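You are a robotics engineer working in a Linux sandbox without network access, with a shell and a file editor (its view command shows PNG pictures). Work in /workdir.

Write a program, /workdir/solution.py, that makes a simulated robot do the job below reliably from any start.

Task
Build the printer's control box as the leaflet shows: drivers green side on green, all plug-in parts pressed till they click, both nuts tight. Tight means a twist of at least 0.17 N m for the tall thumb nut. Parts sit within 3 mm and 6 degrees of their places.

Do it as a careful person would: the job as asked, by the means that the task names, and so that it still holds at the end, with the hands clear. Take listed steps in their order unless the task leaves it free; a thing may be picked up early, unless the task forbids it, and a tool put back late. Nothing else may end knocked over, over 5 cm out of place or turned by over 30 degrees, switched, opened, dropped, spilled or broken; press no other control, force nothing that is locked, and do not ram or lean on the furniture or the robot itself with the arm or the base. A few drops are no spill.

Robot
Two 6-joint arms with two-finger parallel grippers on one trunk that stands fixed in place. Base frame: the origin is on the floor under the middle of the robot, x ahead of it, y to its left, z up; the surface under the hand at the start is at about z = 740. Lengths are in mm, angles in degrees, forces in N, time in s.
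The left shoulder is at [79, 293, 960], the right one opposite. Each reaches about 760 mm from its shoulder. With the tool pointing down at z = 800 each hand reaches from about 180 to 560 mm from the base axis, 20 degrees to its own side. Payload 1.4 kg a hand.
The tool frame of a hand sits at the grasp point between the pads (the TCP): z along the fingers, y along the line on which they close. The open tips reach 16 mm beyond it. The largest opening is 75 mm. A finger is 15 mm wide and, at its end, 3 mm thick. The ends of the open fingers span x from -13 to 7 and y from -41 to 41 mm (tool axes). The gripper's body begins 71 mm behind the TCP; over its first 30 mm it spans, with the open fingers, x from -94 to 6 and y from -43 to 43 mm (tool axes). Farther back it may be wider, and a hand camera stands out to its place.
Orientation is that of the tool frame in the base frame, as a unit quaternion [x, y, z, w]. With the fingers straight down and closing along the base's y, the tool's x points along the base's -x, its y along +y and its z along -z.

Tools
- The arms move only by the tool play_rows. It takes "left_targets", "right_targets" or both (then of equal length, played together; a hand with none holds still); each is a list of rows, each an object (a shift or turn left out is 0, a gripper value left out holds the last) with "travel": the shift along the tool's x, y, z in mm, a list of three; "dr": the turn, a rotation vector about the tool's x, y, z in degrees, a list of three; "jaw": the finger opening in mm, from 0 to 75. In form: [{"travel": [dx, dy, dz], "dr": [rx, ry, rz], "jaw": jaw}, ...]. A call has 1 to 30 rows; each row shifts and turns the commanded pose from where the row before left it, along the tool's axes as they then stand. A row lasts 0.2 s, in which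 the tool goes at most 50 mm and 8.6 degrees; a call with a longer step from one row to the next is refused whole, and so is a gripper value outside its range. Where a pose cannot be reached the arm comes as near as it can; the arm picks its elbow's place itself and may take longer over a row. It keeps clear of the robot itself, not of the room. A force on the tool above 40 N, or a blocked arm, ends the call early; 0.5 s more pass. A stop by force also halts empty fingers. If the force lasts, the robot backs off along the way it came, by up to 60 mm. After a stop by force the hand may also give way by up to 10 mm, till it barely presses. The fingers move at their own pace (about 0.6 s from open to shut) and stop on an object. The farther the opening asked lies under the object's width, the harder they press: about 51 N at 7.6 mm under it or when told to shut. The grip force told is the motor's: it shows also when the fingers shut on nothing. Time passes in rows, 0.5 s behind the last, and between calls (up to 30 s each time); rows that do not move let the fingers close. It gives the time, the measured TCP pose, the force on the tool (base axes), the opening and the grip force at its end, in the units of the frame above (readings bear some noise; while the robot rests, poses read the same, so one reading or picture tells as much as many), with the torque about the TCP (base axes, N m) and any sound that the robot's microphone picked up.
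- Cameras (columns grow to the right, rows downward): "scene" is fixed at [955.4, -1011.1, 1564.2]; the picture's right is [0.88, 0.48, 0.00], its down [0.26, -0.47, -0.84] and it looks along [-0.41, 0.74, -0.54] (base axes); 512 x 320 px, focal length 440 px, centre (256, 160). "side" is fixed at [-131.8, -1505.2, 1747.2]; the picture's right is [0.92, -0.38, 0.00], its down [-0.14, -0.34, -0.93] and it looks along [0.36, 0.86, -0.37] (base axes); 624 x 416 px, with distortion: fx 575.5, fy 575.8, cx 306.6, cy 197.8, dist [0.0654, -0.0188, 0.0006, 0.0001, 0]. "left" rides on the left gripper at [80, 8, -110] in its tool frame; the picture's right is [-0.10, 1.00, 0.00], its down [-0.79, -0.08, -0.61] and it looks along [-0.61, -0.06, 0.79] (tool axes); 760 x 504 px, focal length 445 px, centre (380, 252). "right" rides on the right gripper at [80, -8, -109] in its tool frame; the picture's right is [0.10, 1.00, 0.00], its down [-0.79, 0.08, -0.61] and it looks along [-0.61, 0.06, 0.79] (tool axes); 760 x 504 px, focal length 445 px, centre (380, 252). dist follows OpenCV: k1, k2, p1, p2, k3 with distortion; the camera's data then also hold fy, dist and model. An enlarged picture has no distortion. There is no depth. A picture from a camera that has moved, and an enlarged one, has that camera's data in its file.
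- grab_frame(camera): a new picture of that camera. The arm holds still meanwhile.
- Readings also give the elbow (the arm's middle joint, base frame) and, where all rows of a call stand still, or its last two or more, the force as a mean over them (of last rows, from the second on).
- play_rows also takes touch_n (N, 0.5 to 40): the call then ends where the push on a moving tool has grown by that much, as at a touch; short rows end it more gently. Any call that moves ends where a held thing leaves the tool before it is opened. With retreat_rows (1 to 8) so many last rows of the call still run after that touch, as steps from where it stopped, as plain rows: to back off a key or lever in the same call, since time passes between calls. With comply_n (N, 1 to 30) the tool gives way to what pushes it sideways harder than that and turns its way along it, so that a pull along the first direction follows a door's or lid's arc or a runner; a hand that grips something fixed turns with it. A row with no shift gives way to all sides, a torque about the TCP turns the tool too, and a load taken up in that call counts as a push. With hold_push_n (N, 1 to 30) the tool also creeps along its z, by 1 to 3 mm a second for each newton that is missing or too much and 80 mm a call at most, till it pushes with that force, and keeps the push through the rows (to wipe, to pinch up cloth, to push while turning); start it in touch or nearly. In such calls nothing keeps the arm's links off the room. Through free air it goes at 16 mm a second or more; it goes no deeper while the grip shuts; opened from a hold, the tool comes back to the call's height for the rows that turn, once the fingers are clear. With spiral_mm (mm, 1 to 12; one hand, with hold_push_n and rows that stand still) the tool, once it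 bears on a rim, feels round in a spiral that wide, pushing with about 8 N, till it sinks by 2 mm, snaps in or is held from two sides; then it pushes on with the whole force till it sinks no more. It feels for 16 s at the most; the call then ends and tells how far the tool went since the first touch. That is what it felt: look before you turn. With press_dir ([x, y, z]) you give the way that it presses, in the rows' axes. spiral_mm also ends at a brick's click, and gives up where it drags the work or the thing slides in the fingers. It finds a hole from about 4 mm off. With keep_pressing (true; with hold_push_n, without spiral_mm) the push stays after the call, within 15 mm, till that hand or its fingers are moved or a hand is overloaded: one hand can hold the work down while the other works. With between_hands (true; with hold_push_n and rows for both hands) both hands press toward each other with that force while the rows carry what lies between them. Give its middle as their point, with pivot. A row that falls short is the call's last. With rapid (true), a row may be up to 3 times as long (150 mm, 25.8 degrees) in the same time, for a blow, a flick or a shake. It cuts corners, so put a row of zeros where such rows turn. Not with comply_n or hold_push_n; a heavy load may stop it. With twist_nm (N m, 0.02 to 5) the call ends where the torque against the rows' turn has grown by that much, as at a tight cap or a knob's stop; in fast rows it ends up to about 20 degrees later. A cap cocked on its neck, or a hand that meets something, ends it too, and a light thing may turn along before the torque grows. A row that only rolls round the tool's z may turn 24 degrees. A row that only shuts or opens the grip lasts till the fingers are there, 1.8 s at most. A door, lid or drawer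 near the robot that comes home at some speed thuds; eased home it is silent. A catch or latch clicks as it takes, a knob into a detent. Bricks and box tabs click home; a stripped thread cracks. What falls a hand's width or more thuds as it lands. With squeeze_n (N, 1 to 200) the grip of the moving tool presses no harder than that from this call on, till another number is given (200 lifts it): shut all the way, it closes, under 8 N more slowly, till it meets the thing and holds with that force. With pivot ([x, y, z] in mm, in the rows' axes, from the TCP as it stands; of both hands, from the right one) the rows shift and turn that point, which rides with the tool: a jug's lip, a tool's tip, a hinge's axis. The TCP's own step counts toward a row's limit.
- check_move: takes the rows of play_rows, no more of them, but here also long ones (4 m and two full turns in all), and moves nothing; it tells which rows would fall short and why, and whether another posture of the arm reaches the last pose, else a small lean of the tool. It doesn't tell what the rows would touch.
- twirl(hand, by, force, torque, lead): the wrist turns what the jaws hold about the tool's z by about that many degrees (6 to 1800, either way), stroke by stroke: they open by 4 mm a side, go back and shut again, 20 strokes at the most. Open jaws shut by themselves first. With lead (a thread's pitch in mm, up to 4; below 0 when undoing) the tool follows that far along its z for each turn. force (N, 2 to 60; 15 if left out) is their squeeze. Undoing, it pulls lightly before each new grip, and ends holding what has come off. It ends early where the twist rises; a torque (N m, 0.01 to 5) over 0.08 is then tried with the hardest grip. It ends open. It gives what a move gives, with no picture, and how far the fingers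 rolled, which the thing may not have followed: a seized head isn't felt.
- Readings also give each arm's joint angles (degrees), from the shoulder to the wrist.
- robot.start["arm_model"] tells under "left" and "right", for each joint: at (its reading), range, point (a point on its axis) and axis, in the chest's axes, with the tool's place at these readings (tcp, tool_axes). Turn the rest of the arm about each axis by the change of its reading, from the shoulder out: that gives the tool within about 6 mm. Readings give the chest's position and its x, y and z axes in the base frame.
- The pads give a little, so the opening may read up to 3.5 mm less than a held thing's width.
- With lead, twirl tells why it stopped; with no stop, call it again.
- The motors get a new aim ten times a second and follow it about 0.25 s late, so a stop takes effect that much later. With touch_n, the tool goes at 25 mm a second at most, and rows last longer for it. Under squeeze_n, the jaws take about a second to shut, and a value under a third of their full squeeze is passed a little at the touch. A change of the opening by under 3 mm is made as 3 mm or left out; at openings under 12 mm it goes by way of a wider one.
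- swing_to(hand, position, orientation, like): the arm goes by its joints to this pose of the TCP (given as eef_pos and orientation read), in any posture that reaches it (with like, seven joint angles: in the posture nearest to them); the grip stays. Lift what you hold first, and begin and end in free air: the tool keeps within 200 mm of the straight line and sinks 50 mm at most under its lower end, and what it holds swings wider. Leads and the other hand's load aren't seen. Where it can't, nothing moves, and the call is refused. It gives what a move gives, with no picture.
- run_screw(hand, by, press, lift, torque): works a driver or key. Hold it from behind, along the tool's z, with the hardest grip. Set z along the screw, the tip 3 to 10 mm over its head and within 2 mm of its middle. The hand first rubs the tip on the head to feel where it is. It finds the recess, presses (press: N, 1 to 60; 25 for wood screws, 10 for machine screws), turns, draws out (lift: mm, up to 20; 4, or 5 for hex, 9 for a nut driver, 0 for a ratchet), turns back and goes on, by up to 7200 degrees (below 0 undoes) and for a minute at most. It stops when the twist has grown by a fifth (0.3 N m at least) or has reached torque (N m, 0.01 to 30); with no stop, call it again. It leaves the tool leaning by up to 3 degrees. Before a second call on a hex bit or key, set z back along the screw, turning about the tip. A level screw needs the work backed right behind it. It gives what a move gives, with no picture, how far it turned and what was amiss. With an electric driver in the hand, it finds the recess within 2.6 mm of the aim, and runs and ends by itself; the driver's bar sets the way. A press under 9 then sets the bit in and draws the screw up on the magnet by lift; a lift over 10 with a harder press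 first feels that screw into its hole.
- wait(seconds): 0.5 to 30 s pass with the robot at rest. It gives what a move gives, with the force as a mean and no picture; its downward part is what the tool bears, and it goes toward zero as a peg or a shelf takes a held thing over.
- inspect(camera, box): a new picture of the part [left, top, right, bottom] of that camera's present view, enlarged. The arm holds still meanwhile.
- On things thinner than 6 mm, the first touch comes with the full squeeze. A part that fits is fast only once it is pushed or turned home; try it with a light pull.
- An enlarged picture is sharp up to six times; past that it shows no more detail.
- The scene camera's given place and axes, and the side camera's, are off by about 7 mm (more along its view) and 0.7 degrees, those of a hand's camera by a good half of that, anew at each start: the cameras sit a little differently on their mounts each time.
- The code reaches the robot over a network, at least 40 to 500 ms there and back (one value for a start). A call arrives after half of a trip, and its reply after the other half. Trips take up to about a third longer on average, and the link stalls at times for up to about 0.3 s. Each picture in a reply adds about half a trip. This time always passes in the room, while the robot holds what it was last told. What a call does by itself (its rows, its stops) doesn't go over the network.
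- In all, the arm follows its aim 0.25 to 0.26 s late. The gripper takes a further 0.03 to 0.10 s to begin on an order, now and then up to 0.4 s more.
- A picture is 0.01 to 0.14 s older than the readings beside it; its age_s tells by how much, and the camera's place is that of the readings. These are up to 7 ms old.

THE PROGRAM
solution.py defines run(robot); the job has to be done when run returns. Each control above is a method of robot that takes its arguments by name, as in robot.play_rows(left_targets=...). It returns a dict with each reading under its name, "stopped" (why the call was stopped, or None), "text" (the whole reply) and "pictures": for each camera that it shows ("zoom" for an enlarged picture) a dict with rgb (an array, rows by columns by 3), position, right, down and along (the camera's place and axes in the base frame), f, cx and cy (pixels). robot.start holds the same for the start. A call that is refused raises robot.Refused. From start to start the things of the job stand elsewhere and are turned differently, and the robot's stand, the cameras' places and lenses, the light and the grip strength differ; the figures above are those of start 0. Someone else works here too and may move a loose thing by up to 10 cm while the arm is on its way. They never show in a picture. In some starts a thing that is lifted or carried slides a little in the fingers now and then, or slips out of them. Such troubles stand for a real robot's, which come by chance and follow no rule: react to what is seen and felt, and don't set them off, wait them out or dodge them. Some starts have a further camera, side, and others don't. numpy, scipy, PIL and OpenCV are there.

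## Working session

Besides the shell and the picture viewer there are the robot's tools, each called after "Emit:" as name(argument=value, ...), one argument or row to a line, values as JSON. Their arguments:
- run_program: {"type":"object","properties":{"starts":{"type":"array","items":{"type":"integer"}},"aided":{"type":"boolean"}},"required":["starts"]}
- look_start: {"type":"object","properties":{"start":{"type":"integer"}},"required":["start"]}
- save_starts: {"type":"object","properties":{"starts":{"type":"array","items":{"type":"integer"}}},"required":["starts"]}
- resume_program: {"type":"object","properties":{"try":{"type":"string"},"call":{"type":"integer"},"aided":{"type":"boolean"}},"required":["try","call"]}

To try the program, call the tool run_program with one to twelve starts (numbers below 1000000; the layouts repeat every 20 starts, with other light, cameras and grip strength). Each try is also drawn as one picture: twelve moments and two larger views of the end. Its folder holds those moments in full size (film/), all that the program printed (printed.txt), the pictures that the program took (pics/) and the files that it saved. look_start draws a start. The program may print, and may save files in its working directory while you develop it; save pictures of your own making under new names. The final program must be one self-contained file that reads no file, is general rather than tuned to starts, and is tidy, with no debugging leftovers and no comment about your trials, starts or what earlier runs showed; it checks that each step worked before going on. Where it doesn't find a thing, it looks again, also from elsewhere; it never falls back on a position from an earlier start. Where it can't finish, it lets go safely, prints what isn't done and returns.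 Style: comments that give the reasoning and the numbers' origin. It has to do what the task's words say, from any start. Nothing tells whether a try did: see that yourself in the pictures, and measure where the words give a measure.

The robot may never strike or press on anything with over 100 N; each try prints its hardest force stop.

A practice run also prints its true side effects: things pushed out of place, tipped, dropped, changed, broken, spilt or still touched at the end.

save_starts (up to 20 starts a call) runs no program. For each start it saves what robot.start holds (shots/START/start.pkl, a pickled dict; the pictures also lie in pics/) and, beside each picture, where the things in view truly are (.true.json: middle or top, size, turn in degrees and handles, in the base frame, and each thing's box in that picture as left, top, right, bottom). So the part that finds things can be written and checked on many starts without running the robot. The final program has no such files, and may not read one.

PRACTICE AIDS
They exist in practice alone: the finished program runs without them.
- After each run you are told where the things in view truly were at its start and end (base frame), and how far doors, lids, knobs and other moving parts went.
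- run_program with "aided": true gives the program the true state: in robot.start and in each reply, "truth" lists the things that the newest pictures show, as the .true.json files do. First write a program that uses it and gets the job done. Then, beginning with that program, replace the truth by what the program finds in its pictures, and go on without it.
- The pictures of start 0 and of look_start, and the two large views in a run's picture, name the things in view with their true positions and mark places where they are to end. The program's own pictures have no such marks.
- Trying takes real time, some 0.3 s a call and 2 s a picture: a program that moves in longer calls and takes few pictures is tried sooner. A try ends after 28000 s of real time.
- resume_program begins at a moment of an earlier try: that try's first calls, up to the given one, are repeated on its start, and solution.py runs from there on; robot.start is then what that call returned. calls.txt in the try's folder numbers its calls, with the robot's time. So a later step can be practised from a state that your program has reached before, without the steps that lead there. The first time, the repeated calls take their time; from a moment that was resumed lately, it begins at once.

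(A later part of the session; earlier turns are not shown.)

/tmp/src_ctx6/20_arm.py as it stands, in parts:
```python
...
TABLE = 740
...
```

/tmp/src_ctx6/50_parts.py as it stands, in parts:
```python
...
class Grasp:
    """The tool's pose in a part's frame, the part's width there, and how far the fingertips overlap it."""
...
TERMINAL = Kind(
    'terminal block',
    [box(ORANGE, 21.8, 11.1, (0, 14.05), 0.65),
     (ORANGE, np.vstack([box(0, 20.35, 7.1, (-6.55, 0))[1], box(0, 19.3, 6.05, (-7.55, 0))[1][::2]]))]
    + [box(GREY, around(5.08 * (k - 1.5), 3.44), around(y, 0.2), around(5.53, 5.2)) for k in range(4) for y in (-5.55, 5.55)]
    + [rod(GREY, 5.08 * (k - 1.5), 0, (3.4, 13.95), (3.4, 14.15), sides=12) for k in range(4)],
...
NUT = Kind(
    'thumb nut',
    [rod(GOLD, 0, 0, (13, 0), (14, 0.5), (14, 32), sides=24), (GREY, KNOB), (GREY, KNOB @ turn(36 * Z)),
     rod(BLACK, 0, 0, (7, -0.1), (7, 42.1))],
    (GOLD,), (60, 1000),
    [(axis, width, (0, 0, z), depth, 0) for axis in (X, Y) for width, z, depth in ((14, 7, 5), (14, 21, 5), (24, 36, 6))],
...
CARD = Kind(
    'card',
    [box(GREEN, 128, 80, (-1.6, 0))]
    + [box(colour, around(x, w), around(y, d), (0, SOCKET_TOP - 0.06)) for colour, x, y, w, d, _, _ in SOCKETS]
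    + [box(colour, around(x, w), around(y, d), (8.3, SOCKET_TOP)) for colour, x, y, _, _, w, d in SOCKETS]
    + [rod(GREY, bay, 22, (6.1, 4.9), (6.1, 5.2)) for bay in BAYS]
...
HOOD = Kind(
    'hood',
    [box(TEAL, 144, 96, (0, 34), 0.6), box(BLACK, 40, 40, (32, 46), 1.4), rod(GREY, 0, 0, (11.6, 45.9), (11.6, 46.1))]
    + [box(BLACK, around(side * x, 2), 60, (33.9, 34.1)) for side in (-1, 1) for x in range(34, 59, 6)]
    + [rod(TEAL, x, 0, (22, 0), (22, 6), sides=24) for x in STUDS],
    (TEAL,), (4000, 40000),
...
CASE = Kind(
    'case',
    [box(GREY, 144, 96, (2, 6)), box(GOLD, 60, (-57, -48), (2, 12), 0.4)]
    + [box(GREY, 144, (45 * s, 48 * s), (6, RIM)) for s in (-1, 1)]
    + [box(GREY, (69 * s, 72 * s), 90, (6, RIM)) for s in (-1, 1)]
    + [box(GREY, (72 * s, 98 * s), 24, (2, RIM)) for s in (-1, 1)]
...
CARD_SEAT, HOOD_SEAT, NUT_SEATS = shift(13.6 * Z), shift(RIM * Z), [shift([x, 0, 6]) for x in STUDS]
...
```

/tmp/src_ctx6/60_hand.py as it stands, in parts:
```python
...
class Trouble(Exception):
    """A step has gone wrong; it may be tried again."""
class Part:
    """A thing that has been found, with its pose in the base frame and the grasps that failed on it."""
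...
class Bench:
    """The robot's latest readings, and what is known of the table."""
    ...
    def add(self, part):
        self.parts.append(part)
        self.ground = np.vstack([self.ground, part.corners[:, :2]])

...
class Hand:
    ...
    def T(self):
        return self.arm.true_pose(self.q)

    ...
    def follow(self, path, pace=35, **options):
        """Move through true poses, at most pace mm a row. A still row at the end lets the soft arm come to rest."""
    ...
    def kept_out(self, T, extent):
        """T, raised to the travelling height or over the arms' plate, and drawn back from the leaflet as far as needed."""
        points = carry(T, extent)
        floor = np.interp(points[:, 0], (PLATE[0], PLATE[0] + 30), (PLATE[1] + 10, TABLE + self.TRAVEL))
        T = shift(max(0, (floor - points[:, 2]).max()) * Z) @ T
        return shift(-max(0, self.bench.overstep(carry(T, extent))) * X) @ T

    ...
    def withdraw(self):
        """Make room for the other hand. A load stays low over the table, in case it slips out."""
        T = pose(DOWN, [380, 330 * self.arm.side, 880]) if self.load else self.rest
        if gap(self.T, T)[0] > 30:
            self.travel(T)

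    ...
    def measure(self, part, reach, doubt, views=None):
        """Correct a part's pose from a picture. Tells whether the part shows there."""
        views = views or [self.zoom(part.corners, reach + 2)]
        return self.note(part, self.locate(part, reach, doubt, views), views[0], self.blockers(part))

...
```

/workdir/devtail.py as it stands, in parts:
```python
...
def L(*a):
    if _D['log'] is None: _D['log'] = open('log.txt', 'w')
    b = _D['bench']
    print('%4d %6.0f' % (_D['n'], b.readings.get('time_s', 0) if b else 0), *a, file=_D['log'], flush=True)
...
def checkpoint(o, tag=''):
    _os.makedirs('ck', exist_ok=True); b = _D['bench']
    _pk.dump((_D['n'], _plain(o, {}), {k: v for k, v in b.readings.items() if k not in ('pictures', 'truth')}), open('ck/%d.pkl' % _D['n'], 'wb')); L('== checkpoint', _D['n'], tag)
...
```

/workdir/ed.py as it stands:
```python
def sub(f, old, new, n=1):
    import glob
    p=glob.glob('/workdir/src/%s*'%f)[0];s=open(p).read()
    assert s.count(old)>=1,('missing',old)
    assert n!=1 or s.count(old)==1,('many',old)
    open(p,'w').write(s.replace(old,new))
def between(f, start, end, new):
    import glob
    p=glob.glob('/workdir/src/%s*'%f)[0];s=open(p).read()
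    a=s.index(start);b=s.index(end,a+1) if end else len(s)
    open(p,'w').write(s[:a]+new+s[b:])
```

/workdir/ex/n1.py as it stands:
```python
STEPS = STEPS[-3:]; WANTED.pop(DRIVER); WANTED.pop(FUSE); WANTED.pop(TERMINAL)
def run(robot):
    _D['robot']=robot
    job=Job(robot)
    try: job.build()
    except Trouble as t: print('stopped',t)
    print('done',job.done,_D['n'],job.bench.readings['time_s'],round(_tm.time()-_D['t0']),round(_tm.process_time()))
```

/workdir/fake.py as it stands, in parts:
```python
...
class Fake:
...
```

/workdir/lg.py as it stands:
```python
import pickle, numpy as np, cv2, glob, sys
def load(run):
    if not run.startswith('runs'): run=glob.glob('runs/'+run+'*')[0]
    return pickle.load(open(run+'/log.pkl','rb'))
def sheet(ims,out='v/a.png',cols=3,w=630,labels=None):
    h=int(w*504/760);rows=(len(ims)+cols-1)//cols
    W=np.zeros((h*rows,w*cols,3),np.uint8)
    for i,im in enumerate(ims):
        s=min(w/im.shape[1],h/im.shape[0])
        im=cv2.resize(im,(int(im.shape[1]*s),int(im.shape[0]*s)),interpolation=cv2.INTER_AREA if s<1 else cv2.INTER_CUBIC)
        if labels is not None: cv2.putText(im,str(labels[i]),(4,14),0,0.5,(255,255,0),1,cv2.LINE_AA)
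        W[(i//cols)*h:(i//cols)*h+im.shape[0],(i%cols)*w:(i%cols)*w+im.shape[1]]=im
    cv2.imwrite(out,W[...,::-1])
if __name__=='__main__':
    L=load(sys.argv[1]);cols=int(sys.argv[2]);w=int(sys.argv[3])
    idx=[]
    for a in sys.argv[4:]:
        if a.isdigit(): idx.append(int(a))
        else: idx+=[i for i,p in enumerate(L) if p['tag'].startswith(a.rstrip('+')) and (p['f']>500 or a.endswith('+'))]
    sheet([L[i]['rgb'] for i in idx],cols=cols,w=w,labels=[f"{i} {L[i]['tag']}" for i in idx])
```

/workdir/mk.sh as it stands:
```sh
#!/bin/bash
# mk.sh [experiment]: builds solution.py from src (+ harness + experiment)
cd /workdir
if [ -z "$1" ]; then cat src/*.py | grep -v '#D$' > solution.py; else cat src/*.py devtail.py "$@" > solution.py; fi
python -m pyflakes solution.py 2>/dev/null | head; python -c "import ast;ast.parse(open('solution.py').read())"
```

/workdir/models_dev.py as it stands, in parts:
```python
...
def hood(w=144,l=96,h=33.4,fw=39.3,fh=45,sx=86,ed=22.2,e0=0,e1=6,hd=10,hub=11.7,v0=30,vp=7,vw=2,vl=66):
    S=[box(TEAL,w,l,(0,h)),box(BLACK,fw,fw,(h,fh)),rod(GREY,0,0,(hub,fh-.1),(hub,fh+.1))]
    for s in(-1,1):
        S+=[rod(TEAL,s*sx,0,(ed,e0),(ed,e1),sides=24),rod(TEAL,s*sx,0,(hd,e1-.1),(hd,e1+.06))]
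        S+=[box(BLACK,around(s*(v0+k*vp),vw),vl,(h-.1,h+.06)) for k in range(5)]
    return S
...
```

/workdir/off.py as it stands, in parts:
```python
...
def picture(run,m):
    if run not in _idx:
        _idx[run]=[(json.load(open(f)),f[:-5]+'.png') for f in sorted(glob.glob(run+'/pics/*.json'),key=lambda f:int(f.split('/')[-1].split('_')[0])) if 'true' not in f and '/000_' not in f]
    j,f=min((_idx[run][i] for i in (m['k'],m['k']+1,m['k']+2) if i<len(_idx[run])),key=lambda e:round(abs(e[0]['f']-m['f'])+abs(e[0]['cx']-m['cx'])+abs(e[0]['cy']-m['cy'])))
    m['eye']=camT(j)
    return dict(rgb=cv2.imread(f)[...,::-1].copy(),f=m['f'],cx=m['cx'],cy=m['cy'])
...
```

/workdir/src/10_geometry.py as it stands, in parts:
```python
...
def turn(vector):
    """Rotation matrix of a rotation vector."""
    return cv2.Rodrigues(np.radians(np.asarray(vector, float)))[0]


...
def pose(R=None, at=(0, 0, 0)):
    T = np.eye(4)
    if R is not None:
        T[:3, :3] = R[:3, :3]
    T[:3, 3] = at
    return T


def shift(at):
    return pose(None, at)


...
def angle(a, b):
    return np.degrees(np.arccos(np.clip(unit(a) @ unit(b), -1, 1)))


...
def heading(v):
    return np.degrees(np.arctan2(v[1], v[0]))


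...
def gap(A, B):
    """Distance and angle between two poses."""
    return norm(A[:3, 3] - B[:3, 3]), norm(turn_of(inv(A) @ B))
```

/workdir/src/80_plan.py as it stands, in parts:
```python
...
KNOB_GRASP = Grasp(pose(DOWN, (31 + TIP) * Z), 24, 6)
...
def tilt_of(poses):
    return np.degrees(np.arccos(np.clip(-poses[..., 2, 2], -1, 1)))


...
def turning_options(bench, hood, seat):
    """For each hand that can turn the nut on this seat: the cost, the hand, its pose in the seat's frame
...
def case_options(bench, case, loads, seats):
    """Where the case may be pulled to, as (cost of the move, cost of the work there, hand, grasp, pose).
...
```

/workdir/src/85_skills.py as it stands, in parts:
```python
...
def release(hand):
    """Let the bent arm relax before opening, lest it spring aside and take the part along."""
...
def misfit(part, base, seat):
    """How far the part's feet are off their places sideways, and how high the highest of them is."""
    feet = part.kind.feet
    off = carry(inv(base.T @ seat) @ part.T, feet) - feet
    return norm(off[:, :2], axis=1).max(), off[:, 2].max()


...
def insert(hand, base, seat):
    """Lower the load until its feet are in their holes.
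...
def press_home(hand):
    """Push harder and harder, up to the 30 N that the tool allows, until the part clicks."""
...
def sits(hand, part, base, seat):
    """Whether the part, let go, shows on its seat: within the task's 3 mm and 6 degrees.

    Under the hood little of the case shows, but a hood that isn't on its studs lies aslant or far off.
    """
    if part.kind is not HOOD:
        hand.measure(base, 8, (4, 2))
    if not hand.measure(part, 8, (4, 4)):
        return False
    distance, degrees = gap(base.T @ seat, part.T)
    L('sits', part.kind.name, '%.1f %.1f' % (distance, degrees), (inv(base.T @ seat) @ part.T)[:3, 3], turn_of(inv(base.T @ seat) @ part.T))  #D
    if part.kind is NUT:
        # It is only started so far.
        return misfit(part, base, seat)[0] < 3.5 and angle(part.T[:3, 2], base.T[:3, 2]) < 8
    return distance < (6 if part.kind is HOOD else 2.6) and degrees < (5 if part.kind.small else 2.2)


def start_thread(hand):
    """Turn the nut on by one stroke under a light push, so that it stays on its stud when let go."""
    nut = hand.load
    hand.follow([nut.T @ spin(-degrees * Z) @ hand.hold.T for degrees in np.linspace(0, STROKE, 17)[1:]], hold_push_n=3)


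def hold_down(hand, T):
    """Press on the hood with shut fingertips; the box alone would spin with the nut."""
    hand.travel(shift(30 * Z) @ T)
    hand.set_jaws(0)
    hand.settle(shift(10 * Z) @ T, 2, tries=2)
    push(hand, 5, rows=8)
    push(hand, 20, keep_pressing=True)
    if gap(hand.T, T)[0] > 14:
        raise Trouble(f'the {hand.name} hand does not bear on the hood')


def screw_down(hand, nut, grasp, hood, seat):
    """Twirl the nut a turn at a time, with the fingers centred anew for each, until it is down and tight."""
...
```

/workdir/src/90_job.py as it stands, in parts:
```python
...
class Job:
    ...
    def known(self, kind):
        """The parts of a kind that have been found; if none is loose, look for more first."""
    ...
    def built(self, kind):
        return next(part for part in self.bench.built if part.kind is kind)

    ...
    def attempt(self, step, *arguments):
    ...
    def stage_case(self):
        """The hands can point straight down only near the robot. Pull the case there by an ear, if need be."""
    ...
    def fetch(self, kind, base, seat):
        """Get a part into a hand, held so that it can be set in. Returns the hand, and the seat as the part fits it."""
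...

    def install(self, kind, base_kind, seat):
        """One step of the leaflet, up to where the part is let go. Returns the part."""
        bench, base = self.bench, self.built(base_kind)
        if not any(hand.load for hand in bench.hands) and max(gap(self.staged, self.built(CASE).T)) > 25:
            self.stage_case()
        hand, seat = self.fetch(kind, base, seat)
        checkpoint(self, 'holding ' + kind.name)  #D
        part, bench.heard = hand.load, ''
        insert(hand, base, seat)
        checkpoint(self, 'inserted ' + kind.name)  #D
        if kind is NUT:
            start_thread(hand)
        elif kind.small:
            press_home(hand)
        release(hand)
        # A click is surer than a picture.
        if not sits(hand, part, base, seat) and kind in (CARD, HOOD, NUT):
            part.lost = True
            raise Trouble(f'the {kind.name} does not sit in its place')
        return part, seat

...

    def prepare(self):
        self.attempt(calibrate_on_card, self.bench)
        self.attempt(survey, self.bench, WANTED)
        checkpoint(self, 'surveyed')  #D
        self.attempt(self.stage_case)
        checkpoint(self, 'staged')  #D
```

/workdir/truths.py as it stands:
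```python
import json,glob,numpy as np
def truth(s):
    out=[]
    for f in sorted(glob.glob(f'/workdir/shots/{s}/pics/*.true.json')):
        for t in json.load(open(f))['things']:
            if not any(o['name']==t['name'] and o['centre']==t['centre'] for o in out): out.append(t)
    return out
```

```bash
cd /workdir; cat > /tmp/e.py <<'EOF'
from ed import *
sub('85', """    if part.kind is NUT:
        # It is only started so far.
        return misfit(part, base, seat)[0] < 3.5 and angle(part.T[:3, 2], base.T[:3, 2]) < 8
""", "")
sub('85', '''def hold_down(hand, T):''', '''def on_stud(nut, hood, seat):
    """Beside its stud a nut would stand at least 10 mm off, the sum of their radii."""
    sideways, high = misfit(nut, hood, seat)
    return sideways < 7 and abs(high - 4) < 10 and angle(nut.T[:3, 2], Z) < 10


def hold_down(hand, T):''')
between('90', "    def install(self", "    def prepare", '''    def set_in(self, kind, base, seat):
        """Fetch a part, set it on its seat and let go. Returns the hand, the part and the seat as the part fits it."""
        hand, seat = self.fetch(kind, base, seat)
        checkpoint(self, 'holding ' + kind.name)  #D
        part, self.bench.heard = hand.load, ''
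        insert(hand, base, seat)
        checkpoint(self, 'inserted ' + kind.name)  #D
        if kind is NUT:
            start_thread(hand)
        elif kind.small:
            press_home(hand)
        release(hand)
        return hand, part, seat

    def plug(self, kind, base, seat):
        hand, part, seat = self.set_in(kind, base, seat)
        # The small parts have clicked, and that is surer than a picture.
        if not sits(hand, part, base, seat) and not kind.small:
            part.lost = True
            raise Trouble(f'the {kind.name} does not sit in its place')
        part.T = base.T @ seat
        return part

    def fasten(self, kind, hood, seat):
        """Start a nut, unless that has been done. Then one hand holds the box down while the other turns the nut."""
        bench = self.bench
        nut = next((nut for nut in self.known(kind) if on_stud(nut, hood, seat)), None)
        if not nut:
            hand, nut, _ = self.set_in(kind, hood, seat)
            hand.measure(hood, 8, (4, 2))
            if not hand.measure(nut, 8, (4, 4)) or not on_stud(nut, hood, seat):
                nut.lost = True
                raise Trouble('the nut does not show on its stud')
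            checkpoint(self, 'started')  #D
        options = turning_options(bench, hood.T, seat)
        if not options:
            self.stage_case()
            nut.lost = True
            raise Trouble('the hands do not reach the nut')
        _, hand, tool, holder = min(options, key=lambda option: option[0])
        L('tighten', _, hand.name, tool[:3, 0], holder[:3, 3], holder[:3, 2] * 100)  #D
        nut.T = pose(hood.T, nut.T[:3, 3])
        hand.withdraw()
        try:
            hold_down(hand.other, holder)
            screw_down(hand, nut, Grasp(tool, KNOB_GRASP.width, KNOB_GRASP.depth), hood, seat)
        except Trouble:
            hood.lost = nut.lost = True
            raise
        finally:
            for each in (hand, hand.other):
                with contextlib.suppress(Trouble):
                    each.follow([each.kept_out(each.T, each.extent)], pace=12)
                    each.withdraw()
        return nut

    def install(self, kind, base_kind, seat):
        """One step of the leaflet. Should the box have been moved, it may first have to be pulled back."""
        bench = self.bench
        if not any(hand.load for hand in bench.hands) and max(gap(self.staged, self.built(CASE).T)) > 25:
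            self.stage_case()
        bench.built.append((self.fasten if kind is NUT else self.plug)(kind, self.built(base_kind), seat))

    def build(self):
        if not self.bench.built:  #D
            self.prepare()  #D
        for step in STEPS[self.done:]:
            self.attempt(self.install, *step)
            self.done += 1
            checkpoint(self, 'done %d' % self.done)  #D

''')
EOF
python /tmp/e.py; ./mk.sh ex/n1.py; cat fake.py; cat lst.py; ls shots | head -30
```

```text
"""A kinematic stand-in with blank pictures, to catch plain bugs and to time the planning."""
import pickle,numpy as np
class Fake:
    class Refused(Exception): pass
    def __init__(s,G,start=0):
        s.G=G;s.start=pickle.load(open(f'/workdir/shots/{start}/start.pkl','rb'));s.r={k:v for k,v in s.start.items() if k!='pictures'};s.r.update(text='',stopped=None)
    def play_rows(s,**k):
        G=s.G
        for h in('left','right'):
            T=G['pose'](G['Rotation'].from_quat(s.r[h+'_orientation']).as_matrix(),s.r[h+'_eef_pos'])
            rows=k.get(h+'_targets',[]);assert len(rows)<=30
            for r in rows:
                assert np.linalg.norm(r.get('travel',[0]))<=50 and np.linalg.norm(r.get('dr',[0]))<=8.6
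                T=T@G['pose'](G['turn'](r.get('dr',[0,0,0])),r.get('travel',[0,0,0]));s.r['time_s']+=.2
                if 'jaw' in r:s.r[h+'_grip_width']=r['jaw']
            s.r[h+'_orientation']=G['Rotation'].from_matrix(T[:3,:3]).as_quat();s.r[h+'_eef_pos']=T[:3,3]
        return dict(s.r)
    def grab_frame(s,camera): return dict(s.r,pictures={camera:s.start['pictures'][camera]})
    def inspect(s,camera,box): return dict(s.r,pictures={'zoom':s.start['pictures'][camera]})
import json,pickle,glob
def things(s):
    best={}
    d=json.load(open(f'shots/{s}/pics/000_scene.true.json'))
    return d['things']
if __name__=='__main__':
  for s in range(20):
    st=pickle.load(open(f'shots/{s}/start.pkl','rb'))
    print('---',s, st['left_eef_pos'], st['right_eef_pos'], st['pictures']['left']['f'], st['pictures']['right']['f'])
    for t in things(s):
        if 'size' not in t: print('   ',t); continue
        print('  ',t['name'][:14].ljust(14),*[int(x) for x in t['centre']],'yaw',int(t['yaw']),'tilt',t['tilt'],'z',*[int(x) for x in t['foot_top_z']], {k:v for k,v in t.items() if k not in('name','centre','size','yaw','tilt','foot_top_z','box')} or '')
0
1
10
11
12
13
14
15
16
17
18
19
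2
3
4
5
6
7
8
9
```

```bash
cd /workdir; export OMP_NUM_THREADS=1; python - <<'EOF'
from truths import truth
for t in truth(0): print(t['name'],t['centre'],t.get('yaw'),t.get('tilt'),t.get('size'))
EOF
cat > stg.py <<'EOF'
from dev import *
from fake import Fake
from truths import truth
KN={'controller case':CASE,'controller card':CARD,'fan hood':HOOD}
def world(s):
    b=Bench(Fake(globals(),s))
    for t in truth(s):
        k=next((k for n,k in KN.items() if t['name'].startswith(n)),None)
        if k:
            T=pose(turn(t['yaw']*Z),t['centre'])@shift(-k.shape.middle)
            if k is CASE: T[2,3]=TABLE
            b.add(Part(k,T))
        elif any(n in t['name'] for n in('driver','terminal','fuse','nut')): b.add(Part(TERMINAL,shift(t['centre'])))
    return b
if __name__=='__main__':
  for s in map(int,sys.argv[1:]):
    b=world(s);g=lambda k:next(p for p in b.parts if p.kind is k)
    case=g(CASE);b.built=[case];t0=time.time()
    o=case_options(b,case,[(g(CARD),CARD_SEAT),(g(HOOD),HOOD_SEAT)],NUT_SEATS)
    move,work,hand,i,goal=min(o,key=lambda o:o[0]+o[1])
    print(s,'from',case.T[:2,3].round(),round(heading(case.T[:3,0])),'w0 %.0f'%o[0][1],'->',hand and hand.name,goal[:2,3].round(),round(heading(goal[:3,0])),'move %.0f work %.0f'%(move,work),
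      [[('%.1f'%c,h.name[0],int(tilt_of(T))) for c,h,_,T in turning_options(b,goal@HOOD_SEAT,seat)] for seat in NUT_SEATS],'%.0fs'%(time.time()-t0),flush=True)
EOF
(python stg.py 0 1 2 3 4 5 6 7 8 9 > /tmp/s1.txt 2>&1 &  python stg.py 10 11 12 13 14 15 16 17 18 19 > /tmp/s2.txt 2>&1; wait); cat /tmp/s1.txt /tmp/s2.txt
```

```text
controller case [560.0, 50.0, 754.0] -90.0 0 [196.0, 105.0, 29.0]
controller card [543.0, -188.0, 760.0] -13.0 9 [128.0, 80.0, 18.0]
fan hood [494.0, 377.0, 768.0] -105.0 0 [194.0, 96.0, 45.0]
motor driver [449.0, -290.0, 757.0] -75.0 180 [16.0, 20.0, 23.0]
motor driver [406.0, -347.0, 757.0] -7.0 180 [16.0, 20.0, 23.0]
motor driver [450.0, -318.0, 757.0] 61.0 180 [16.0, 20.0, 23.0]
motor driver [572.0, -282.0, 748.0] -150.0 96 [16.0, 20.0, 23.0]
flat fuse [362.0, -220.0, 749.0] -52.0 114 [19.0, 5.0, 19.0]
terminal block [401.0, -269.0, 757.0] -86.0 0 [22.0, 11.0, 22.0]
tall thumb nut [506.0, 180.0, 754.0] -73.0 70 [24.0, 24.0, 42.0]
tall thumb nut [353.0, 366.0, 756.0] 106.0 81 [24.0, 24.0, 42.0]
fan hood board [439.0, 330.0, 743.0] -90.0 0 [300.0, 190.0, 6.0]
circuit parts board [459.0, -235.0, 747.0] -86.0 0 [300.0, 190.0, 15.0]
0 from [564.  50.] -90 w0 119 -> left [390.  50.] -105 move 3 work 3 [[('1.4', 'l', 27)], [('1.3', 'r', 27)]] 8s
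1 from [529.  96.] 83 w0 111 -> left [390.  96.] 68 move 3 work 7 [[('1.3', 'r', 27)], [('1.4', 'l', 27)]] 7s
2 from [455. 154.] -168 w0 92 -> left [390. 154.] 72 move 10 work 6 [[('2.3', 'r', 27)], [('1.3', 'l', 27)]] 6s
3 from [504.  43.] -177 w0 94 -> left [390.  43.] -132 move 4 work 3 [[('1.4', 'l', 27)], [('1.7', 'r', 27)]] 8s
4 from [596. 153.] 88 w0 207 -> left [390. 153.] -122 move 8 work 21 [[('1.3', 'l', 27)], [('1.4', 'r', 27)]] 6s
5 from [575. 150.] -162 w0 207 -> left [390. 150.] -102 move 5 work 18 [[('1.3', 'l', 27)], [('1.7', 'r', 27)]] 6s
6 from [484.  97.] -6 w0 57 -> left [390.  97.] 54 move 4 work 3 [[('1.3', 'r', 27)], [('1.4', 'l', 27)]] 7s
7 from [445.  52.] -139 w0 44 -> left [390.  52.] -124 move 3 work 3 [[('1.4', 'l', 27)], [('1.3', 'r', 27)]] 8s
8 from [462. 162.] 36 w0 163 -> left [390. 162.] -129 move 10 work 7 [[('1.6', 'l', 27)], [('2.6', 'r', 27)]] 5s
9 from [514.  50.] -90 w0 169 -> left [390.  50.] -120 move 4 work 5 [[('1.3', 'l', 27)], [('1.5', 'r', 27)]] 8s
10 from [614. 100.] -90 w0 102 -> left [390. 100.] 30 move 10 work 9 [[('1.3', 'r', 27)], [('1.7', 'l', 27)]] 7s
11 from [434.  38.] 4 w0 51 -> left [390.  38.] 49 move 4 work 3 [[('1.6', 'r', 27)], [('1.4', 'l', 27)]] 8s
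12 from [367.  41.] 140 w0 6 -> None [367.  41.] 140 move 0 work 6 [[('1.3', 'r', 27)], [('1.8', 'l', 27), ('18.9', 'r', 40)]] 4s
13 from [389. 105.] 33 w0 5 -> None [389. 105.] 33 move 0 work 5 [[('1.2', 'r', 27)], [('1.5', 'l', 27)]] 3s
14 from [467.  40.] -26 w0 53 -> left [390.  40.] 49 move 5 work 3 [[('1.6', 'r', 27)], [('1.4', 'l', 27)]] 8s
15 from [355. 101.] -27 w0 18 -> right [355. 101.] -87 move 4 work 3 [[('1.2', 'l', 27)], [('1.3', 'r', 27)]] 3s
16 from [489.  -1.] -76 w0 57 -> left [390.  -1.] -121 move 4 work 6 [[('1.3', 'l', 27)], [('1.4', 'r', 27)]] 8s
17 from [466. 107.] -36 w0 52 -> left [390. 107.] 69 move 5 work 3 [[('1.4', 'r', 27)], [('1.4', 'l', 27)]] 7s
18 from [564. 200.] -90 w0 105 -> left [390. 200.] 0 move 6 work 21 [[('4.1', 'l', 43)], [('4.1', 'l', 43)]] 5s
19 from [448. 151.] 9 w0 83 -> left [390. 151.] 54 move 4 work 5 [[('1.3', 'r', 27)], [('1.5', 'l', 27)]] 6s
```

```bash
cd /workdir; ./mk.sh ex/n1.py
```

```text
(no output)
```

Emit:
run_program(
  starts=[0,5,12,7],
  aided=true,
)

```text
start 0: the program ran to its end; ended at 2341 s after 991 calls; force stops 0; side effects: none; picture: runs/019_start0/film.png
truly, at the start (base frame, mm): controller case middle [560.0, 50.0, 754.0], turned -90.0 degrees; controller card middle [543.0, -188.0, 760.0], turned -13.0 degrees; fan hood middle [494.0, 377.0, 768.0], turned -105.0 degrees; motor driver middle [449.0, -290.0, 757.0], turned -75.0 degrees; motor driver middle [406.0, -347.0, 757.0], turned -7.0 degrees; motor driver middle [450.0, -318.0, 757.0], turned 61.0 degrees; motor driver middle [572.0, -282.0, 748.0], turned -150.0 degrees; flat fuse middle [362.0, -220.0, 749.0], turned -52.0 degrees; terminal block middle [401.0, -269.0, 757.0], turned -86.0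 degrees; tall thumb nut middle [506.0, 180.0, 754.0], turned -73.0 degrees; tall thumb nut middle [353.0, 366.0, 756.0], turned 106.0 degrees; fan hood board middle [439.0, 330.0, 743.0], turned -90.0 degrees; circuit parts board middle [459.0, -235.0, 747.0], turned -86.0 degrees
truly, at the end (base frame, mm): controller case middle [401.0, 59.0, 754.0], turned -82.0 degrees; controller card middle [543.0, -188.0, 760.0], turned -13.0 degrees; fan hood middle [404.0, 59.0, 776.0], turned -82.0 degrees; motor driver middle [449.0, -290.0, 757.0], turned -75.0 degrees; motor driver middle [406.0, -347.0, 757.0], turned -7.0 degrees; motor driver middle [450.0, -318.0, 757.0], turned 61.0 degrees; motor driver middle [572.0, -282.0, 748.0], turned -150.0 degrees; flat fuse middle [362.0, -220.0, 749.0], turned -52.0 degrees; terminal block middle [401.0, -269.0, 757.0], turned -86.0 degrees; tall thumb nut middle [393.0, 145.0, 781.0], turned 92.0 degrees; tall thumb nut middle [416.0, -25.0, 781.0], turned 178.0 degrees; circuit parts board middle [459.0, -235.0, 747.0], turned -86.0 degrees; fan hood board middle [445.0, 326.0, 743.0], turned -92.0 degrees
Trouble: the thumb nut is turned otherwise than it seemed
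Trouble: something is in the way beside the thumb nut
Trouble: the nut does not show between the fingers
Trouble: the nut does not show between the fingers
Trouble: the thumb nut is not to be found again
Trouble: the thumb nut is turned otherwise than it seemed
Trouble: the left hand was stopped: stopped in row 15 (left hand): the arm was blocked (forearm on the robot's body); the commanded pose is now the measured one
Trouble: the thumb nut is not to be found again
Trouble: the thumb nut is not to be found again
Trouble: the thumb nut is not to be found again
Trouble: the thumb nut is not to be found again
Trouble: the thumb nut is not to be found again
Trouble: the thumb nut is not to be found again
Trouble: the thumb nut is not to be found again
stopped gave up after 14 tries
done 2 991 2340.3 4421 444

start 5: the program ran to its end; ended at 1073 s after 457 calls; force stops 0; side effects: none; picture: runs/019_start5/film.png
truly, at the start (base frame, mm): controller case middle [574.0, 154.0, 754.0], turned -162.0 degrees; controller card middle [611.0, -59.0, 760.0], turned -29.0 degrees; fan hood middle [519.0, 481.0, 768.0], turned -105.0 degrees; motor driver middle [420.0, -262.0, 751.0], turned -148.0 degrees; motor driver middle [449.0, -199.0, 757.0], turned 161.0 degrees; motor driver middle [481.0, -263.0, 757.0], turned -149.0 degrees; motor driver middle [610.0, -204.0, 758.0], turned 104.0 degrees; flat fuse middle [422.0, -8.0, 749.0], turned 121.0 degrees; terminal block middle [489.0, -133.0, 751.0], turned -166.0 degrees; tall thumb nut middle [560.0, 311.0, 756.0], turned 28.0 degrees; tall thumb nut middle [427.0, 286.0, 752.0], turned -7.0 degrees; fan hood board middle [499.0, 433.0, 743.0], turned -87.0 degrees; circuit parts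 board middle [525.0, -128.0, 747.0], turned -87.0 degrees
truly, at the end (base frame, mm): controller case middle [397.0, 181.0, 754.0], turned -145.0 degrees; controller card middle [611.0, -59.0, 760.0], turned -29.0 degrees; fan hood middle [399.0, 178.0, 776.0], turned -145.0 degrees; motor driver middle [420.0, -262.0, 751.0], turned -148.0 degrees; motor driver middle [449.0, -199.0, 757.0], turned 161.0 degrees; motor driver middle [481.0, -263.0, 757.0], turned -149.0 degrees; motor driver middle [610.0, -204.0, 758.0], turned 104.0 degrees; flat fuse middle [422.0, -8.0, 749.0], turned 121.0 degrees; terminal block middle [489.0, -133.0, 751.0], turned -166.0 degrees; tall thumb nut middle [328.0, 128.0, 787.0], turned -9.0 degrees; tall thumb nut middle [470.0, 226.0, 781.0], turned -171.0 degrees; circuit parts board middle [525.0, -128.0, 747.0], turned -87.0 degrees
Trouble: the case is not where it was
Trouble: the case is not where it was
Trouble: the hands do not reach the nut
Trouble: the hands do not reach the nut
Trouble: the hands do not reach the nut
Trouble: the hands do not reach the nut
Trouble: the hands do not reach the nut
Trouble: the hands do not reach the nut
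Trouble: the hands do not reach the nut
Trouble: the hands do not reach the nut
Trouble: the hands do not reach the nut
Trouble: the hands do not reach the nut
Trouble: the hands do not reach the nut
Trouble: the hands do not reach the nut
stopped gave up after 14 tries
done 2 457 1071.5 2178 210

start 12: the program ran to its end; ended at 540 s after 289 calls; force stops 0; side effects: none; picture: runs/019_start12/film.png
truly, at the start (base frame, mm): controller case middle [370.0, 44.0, 754.0], turned 140.0 degrees; controller card middle [399.0, -205.0, 759.0], turned 71.0 degrees; fan hood middle [240.0, 397.0, 768.0], turned 54.0 degrees; motor driver middle [259.0, -317.0, 754.0], turned -139.0 degrees; motor driver middle [205.0, -243.0, 750.0], turned -179.0 degrees; motor driver middle [348.0, -340.0, 758.0], turned 90.0 degrees; motor driver middle [293.0, -308.0, 755.0], turned -170.0 degrees; flat fuse middle [268.0, -372.0, 749.0], turned -128.0 degrees; terminal block middle [283.0, -260.0, 751.0], turned 130.0 degrees; tall thumb nut middle [363.0, 177.0, 754.0], turned -108.0 degrees; tall thumb nut middle [374.0, 273.0, 756.0], turned -167.0 degrees; circuit parts board middle [310.0, -230.0, 747.0], turned -90.0 degrees; fan hood board middle [314.0, 334.0, 743.0], turned -93.0 degrees; control box leaflet middle [651.0, 83.0, 873.0], turned -83.0 degrees
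truly, at the end (base frame, mm): controller case middle [372.0, 36.0, 754.0], turned 143.0 degrees; controller card middle [399.0, -205.0, 759.0], turned 71.0 degrees; fan hood middle [370.0, 32.0, 776.0], turned -37.0 degrees; motor driver middle [259.0, -317.0, 754.0], turned -139.0 degrees; motor driver middle [205.0, -243.0, 750.0], turned -179.0 degrees; motor driver middle [348.0, -340.0, 758.0], turned 90.0 degrees; motor driver middle [293.0, -308.0, 755.0], turned -170.0 degrees; flat fuse middle [268.0, -372.0, 749.0], turned -128.0 degrees; terminal block middle [283.0, -260.0, 751.0], turned 130.0 degrees; tall thumb nut middle [362.0, 176.0, 753.0], turned -149.0 degrees; tall thumb nut middle [438.0, -18.0, 787.0], turned 164.0 degrees; fan hood board middle [317.0, 331.0, 743.0], turned -93.0 degrees; control box leaflet middle [651.0, 83.0, 873.0], turned -83.0 degrees; circuit parts board middle [310.0, -230.0, 747.0], turned -90.0 degrees
Trouble: the thumb nut is turned otherwise than it seemed
Trouble: the case is not where it was
Trouble: the hands do not reach the nut
Trouble: the hands do not reach the nut
Trouble: the hands do not reach the nut
Trouble: the hands do not reach the nut
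Trouble: the hands do not reach the nut
Trouble: the hands do not reach the nut
Trouble: the hands do not reach the nut
Trouble: the hands do not reach the nut
Trouble: the hands do not reach the nut
Trouble: the hands do not reach the nut
Trouble: the hands do not reach the nut
Trouble: the hands do not reach the nut
stopped gave up after 14 tries
done 1 289 538.3 884 197

start 7: the program ran to its end; ended at 1242 s after 531 calls; force stops 0; side effects: none; picture: runs/019_start7/film.png
truly, at the start (base frame, mm): controller case middle [442.0, 55.0, 754.0], turned -139.0 degrees; controller card middle [454.0, -135.0, 763.0], turned -15.0 degrees; fan hood middle [430.0, 415.0, 768.0], turned 4.0 degrees; motor driver middle [436.0, -312.0, 757.0], turned -33.0 degrees; motor driver middle [488.0, -270.0, 758.0], turned -87.0 degrees; motor driver middle [450.0, -248.0, 757.0], turned 24.0 degrees; motor driver middle [401.0, -359.0, 757.0], turned -114.0 degrees; flat fuse middle [348.0, -93.0, 743.0], turned 69.0 degrees; terminal block middle [341.0, -357.0, 748.0], turned -140.0 degrees; tall thumb nut middle [316.0, 211.0, 756.0], turned 15.0 degrees; tall thumb nut middle [365.0, 275.0, 756.0], turned 110.0 degrees; circuit parts board middle [453.0, -235.0, 747.0], turned -92.0 degrees; fan hood board middle [408.0, 337.0, 743.0], turned -91.0 degrees
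truly, at the end (base frame, mm): controller case middle [377.0, 61.0, 754.0], turned -134.0 degrees; controller card middle [454.0, -135.0, 763.0], turned -15.0 degrees; fan hood middle [380.0, 58.0, 776.0], turned 46.0 degrees; motor driver middle [436.0, -312.0, 757.0], turned -33.0 degrees; motor driver middle [488.0, -270.0, 758.0], turned -87.0 degrees; motor driver middle [450.0, -248.0, 757.0], turned 24.0 degrees; motor driver middle [401.0, -359.0, 757.0], turned -114.0 degrees; flat fuse middle [348.0, -93.0, 743.0], turned 69.0 degrees; terminal block middle [341.0, -357.0, 748.0], turned -140.0 degrees; tall thumb nut middle [440.0, 120.0, 781.0], turned 60.0 degrees; tall thumb nut middle [320.0, -3.0, 781.0], turned 157.0 degrees; fan hood board middle [408.0, 337.0, 743.0], turned -91.0 degrees; circuit parts board middle [453.0, -235.0, 747.0], turned -92.0 degrees; orange t-shirt middle [611.0, -522.0, 776.0], its own corners (two of the hem, then the upper outer ends) [[615.0, -601.0, 745.0], [607.0, -529.0, 745.0], [709.0, -473.0, 745.0], [534.0, -577.0, 745.0]], the middle of its top edge [633.0, -438.0, 749.0], 21% lying open; laundry bin middle [620.0, -525.0, 782.0], turned 0.0 degrees
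Trouble: the nut does not show between the fingers
Trouble: the thumb nut is not to be found again
Trouble: the thumb nut is turned otherwise than it seemed
done 3 531 1242.0 2700 222
```

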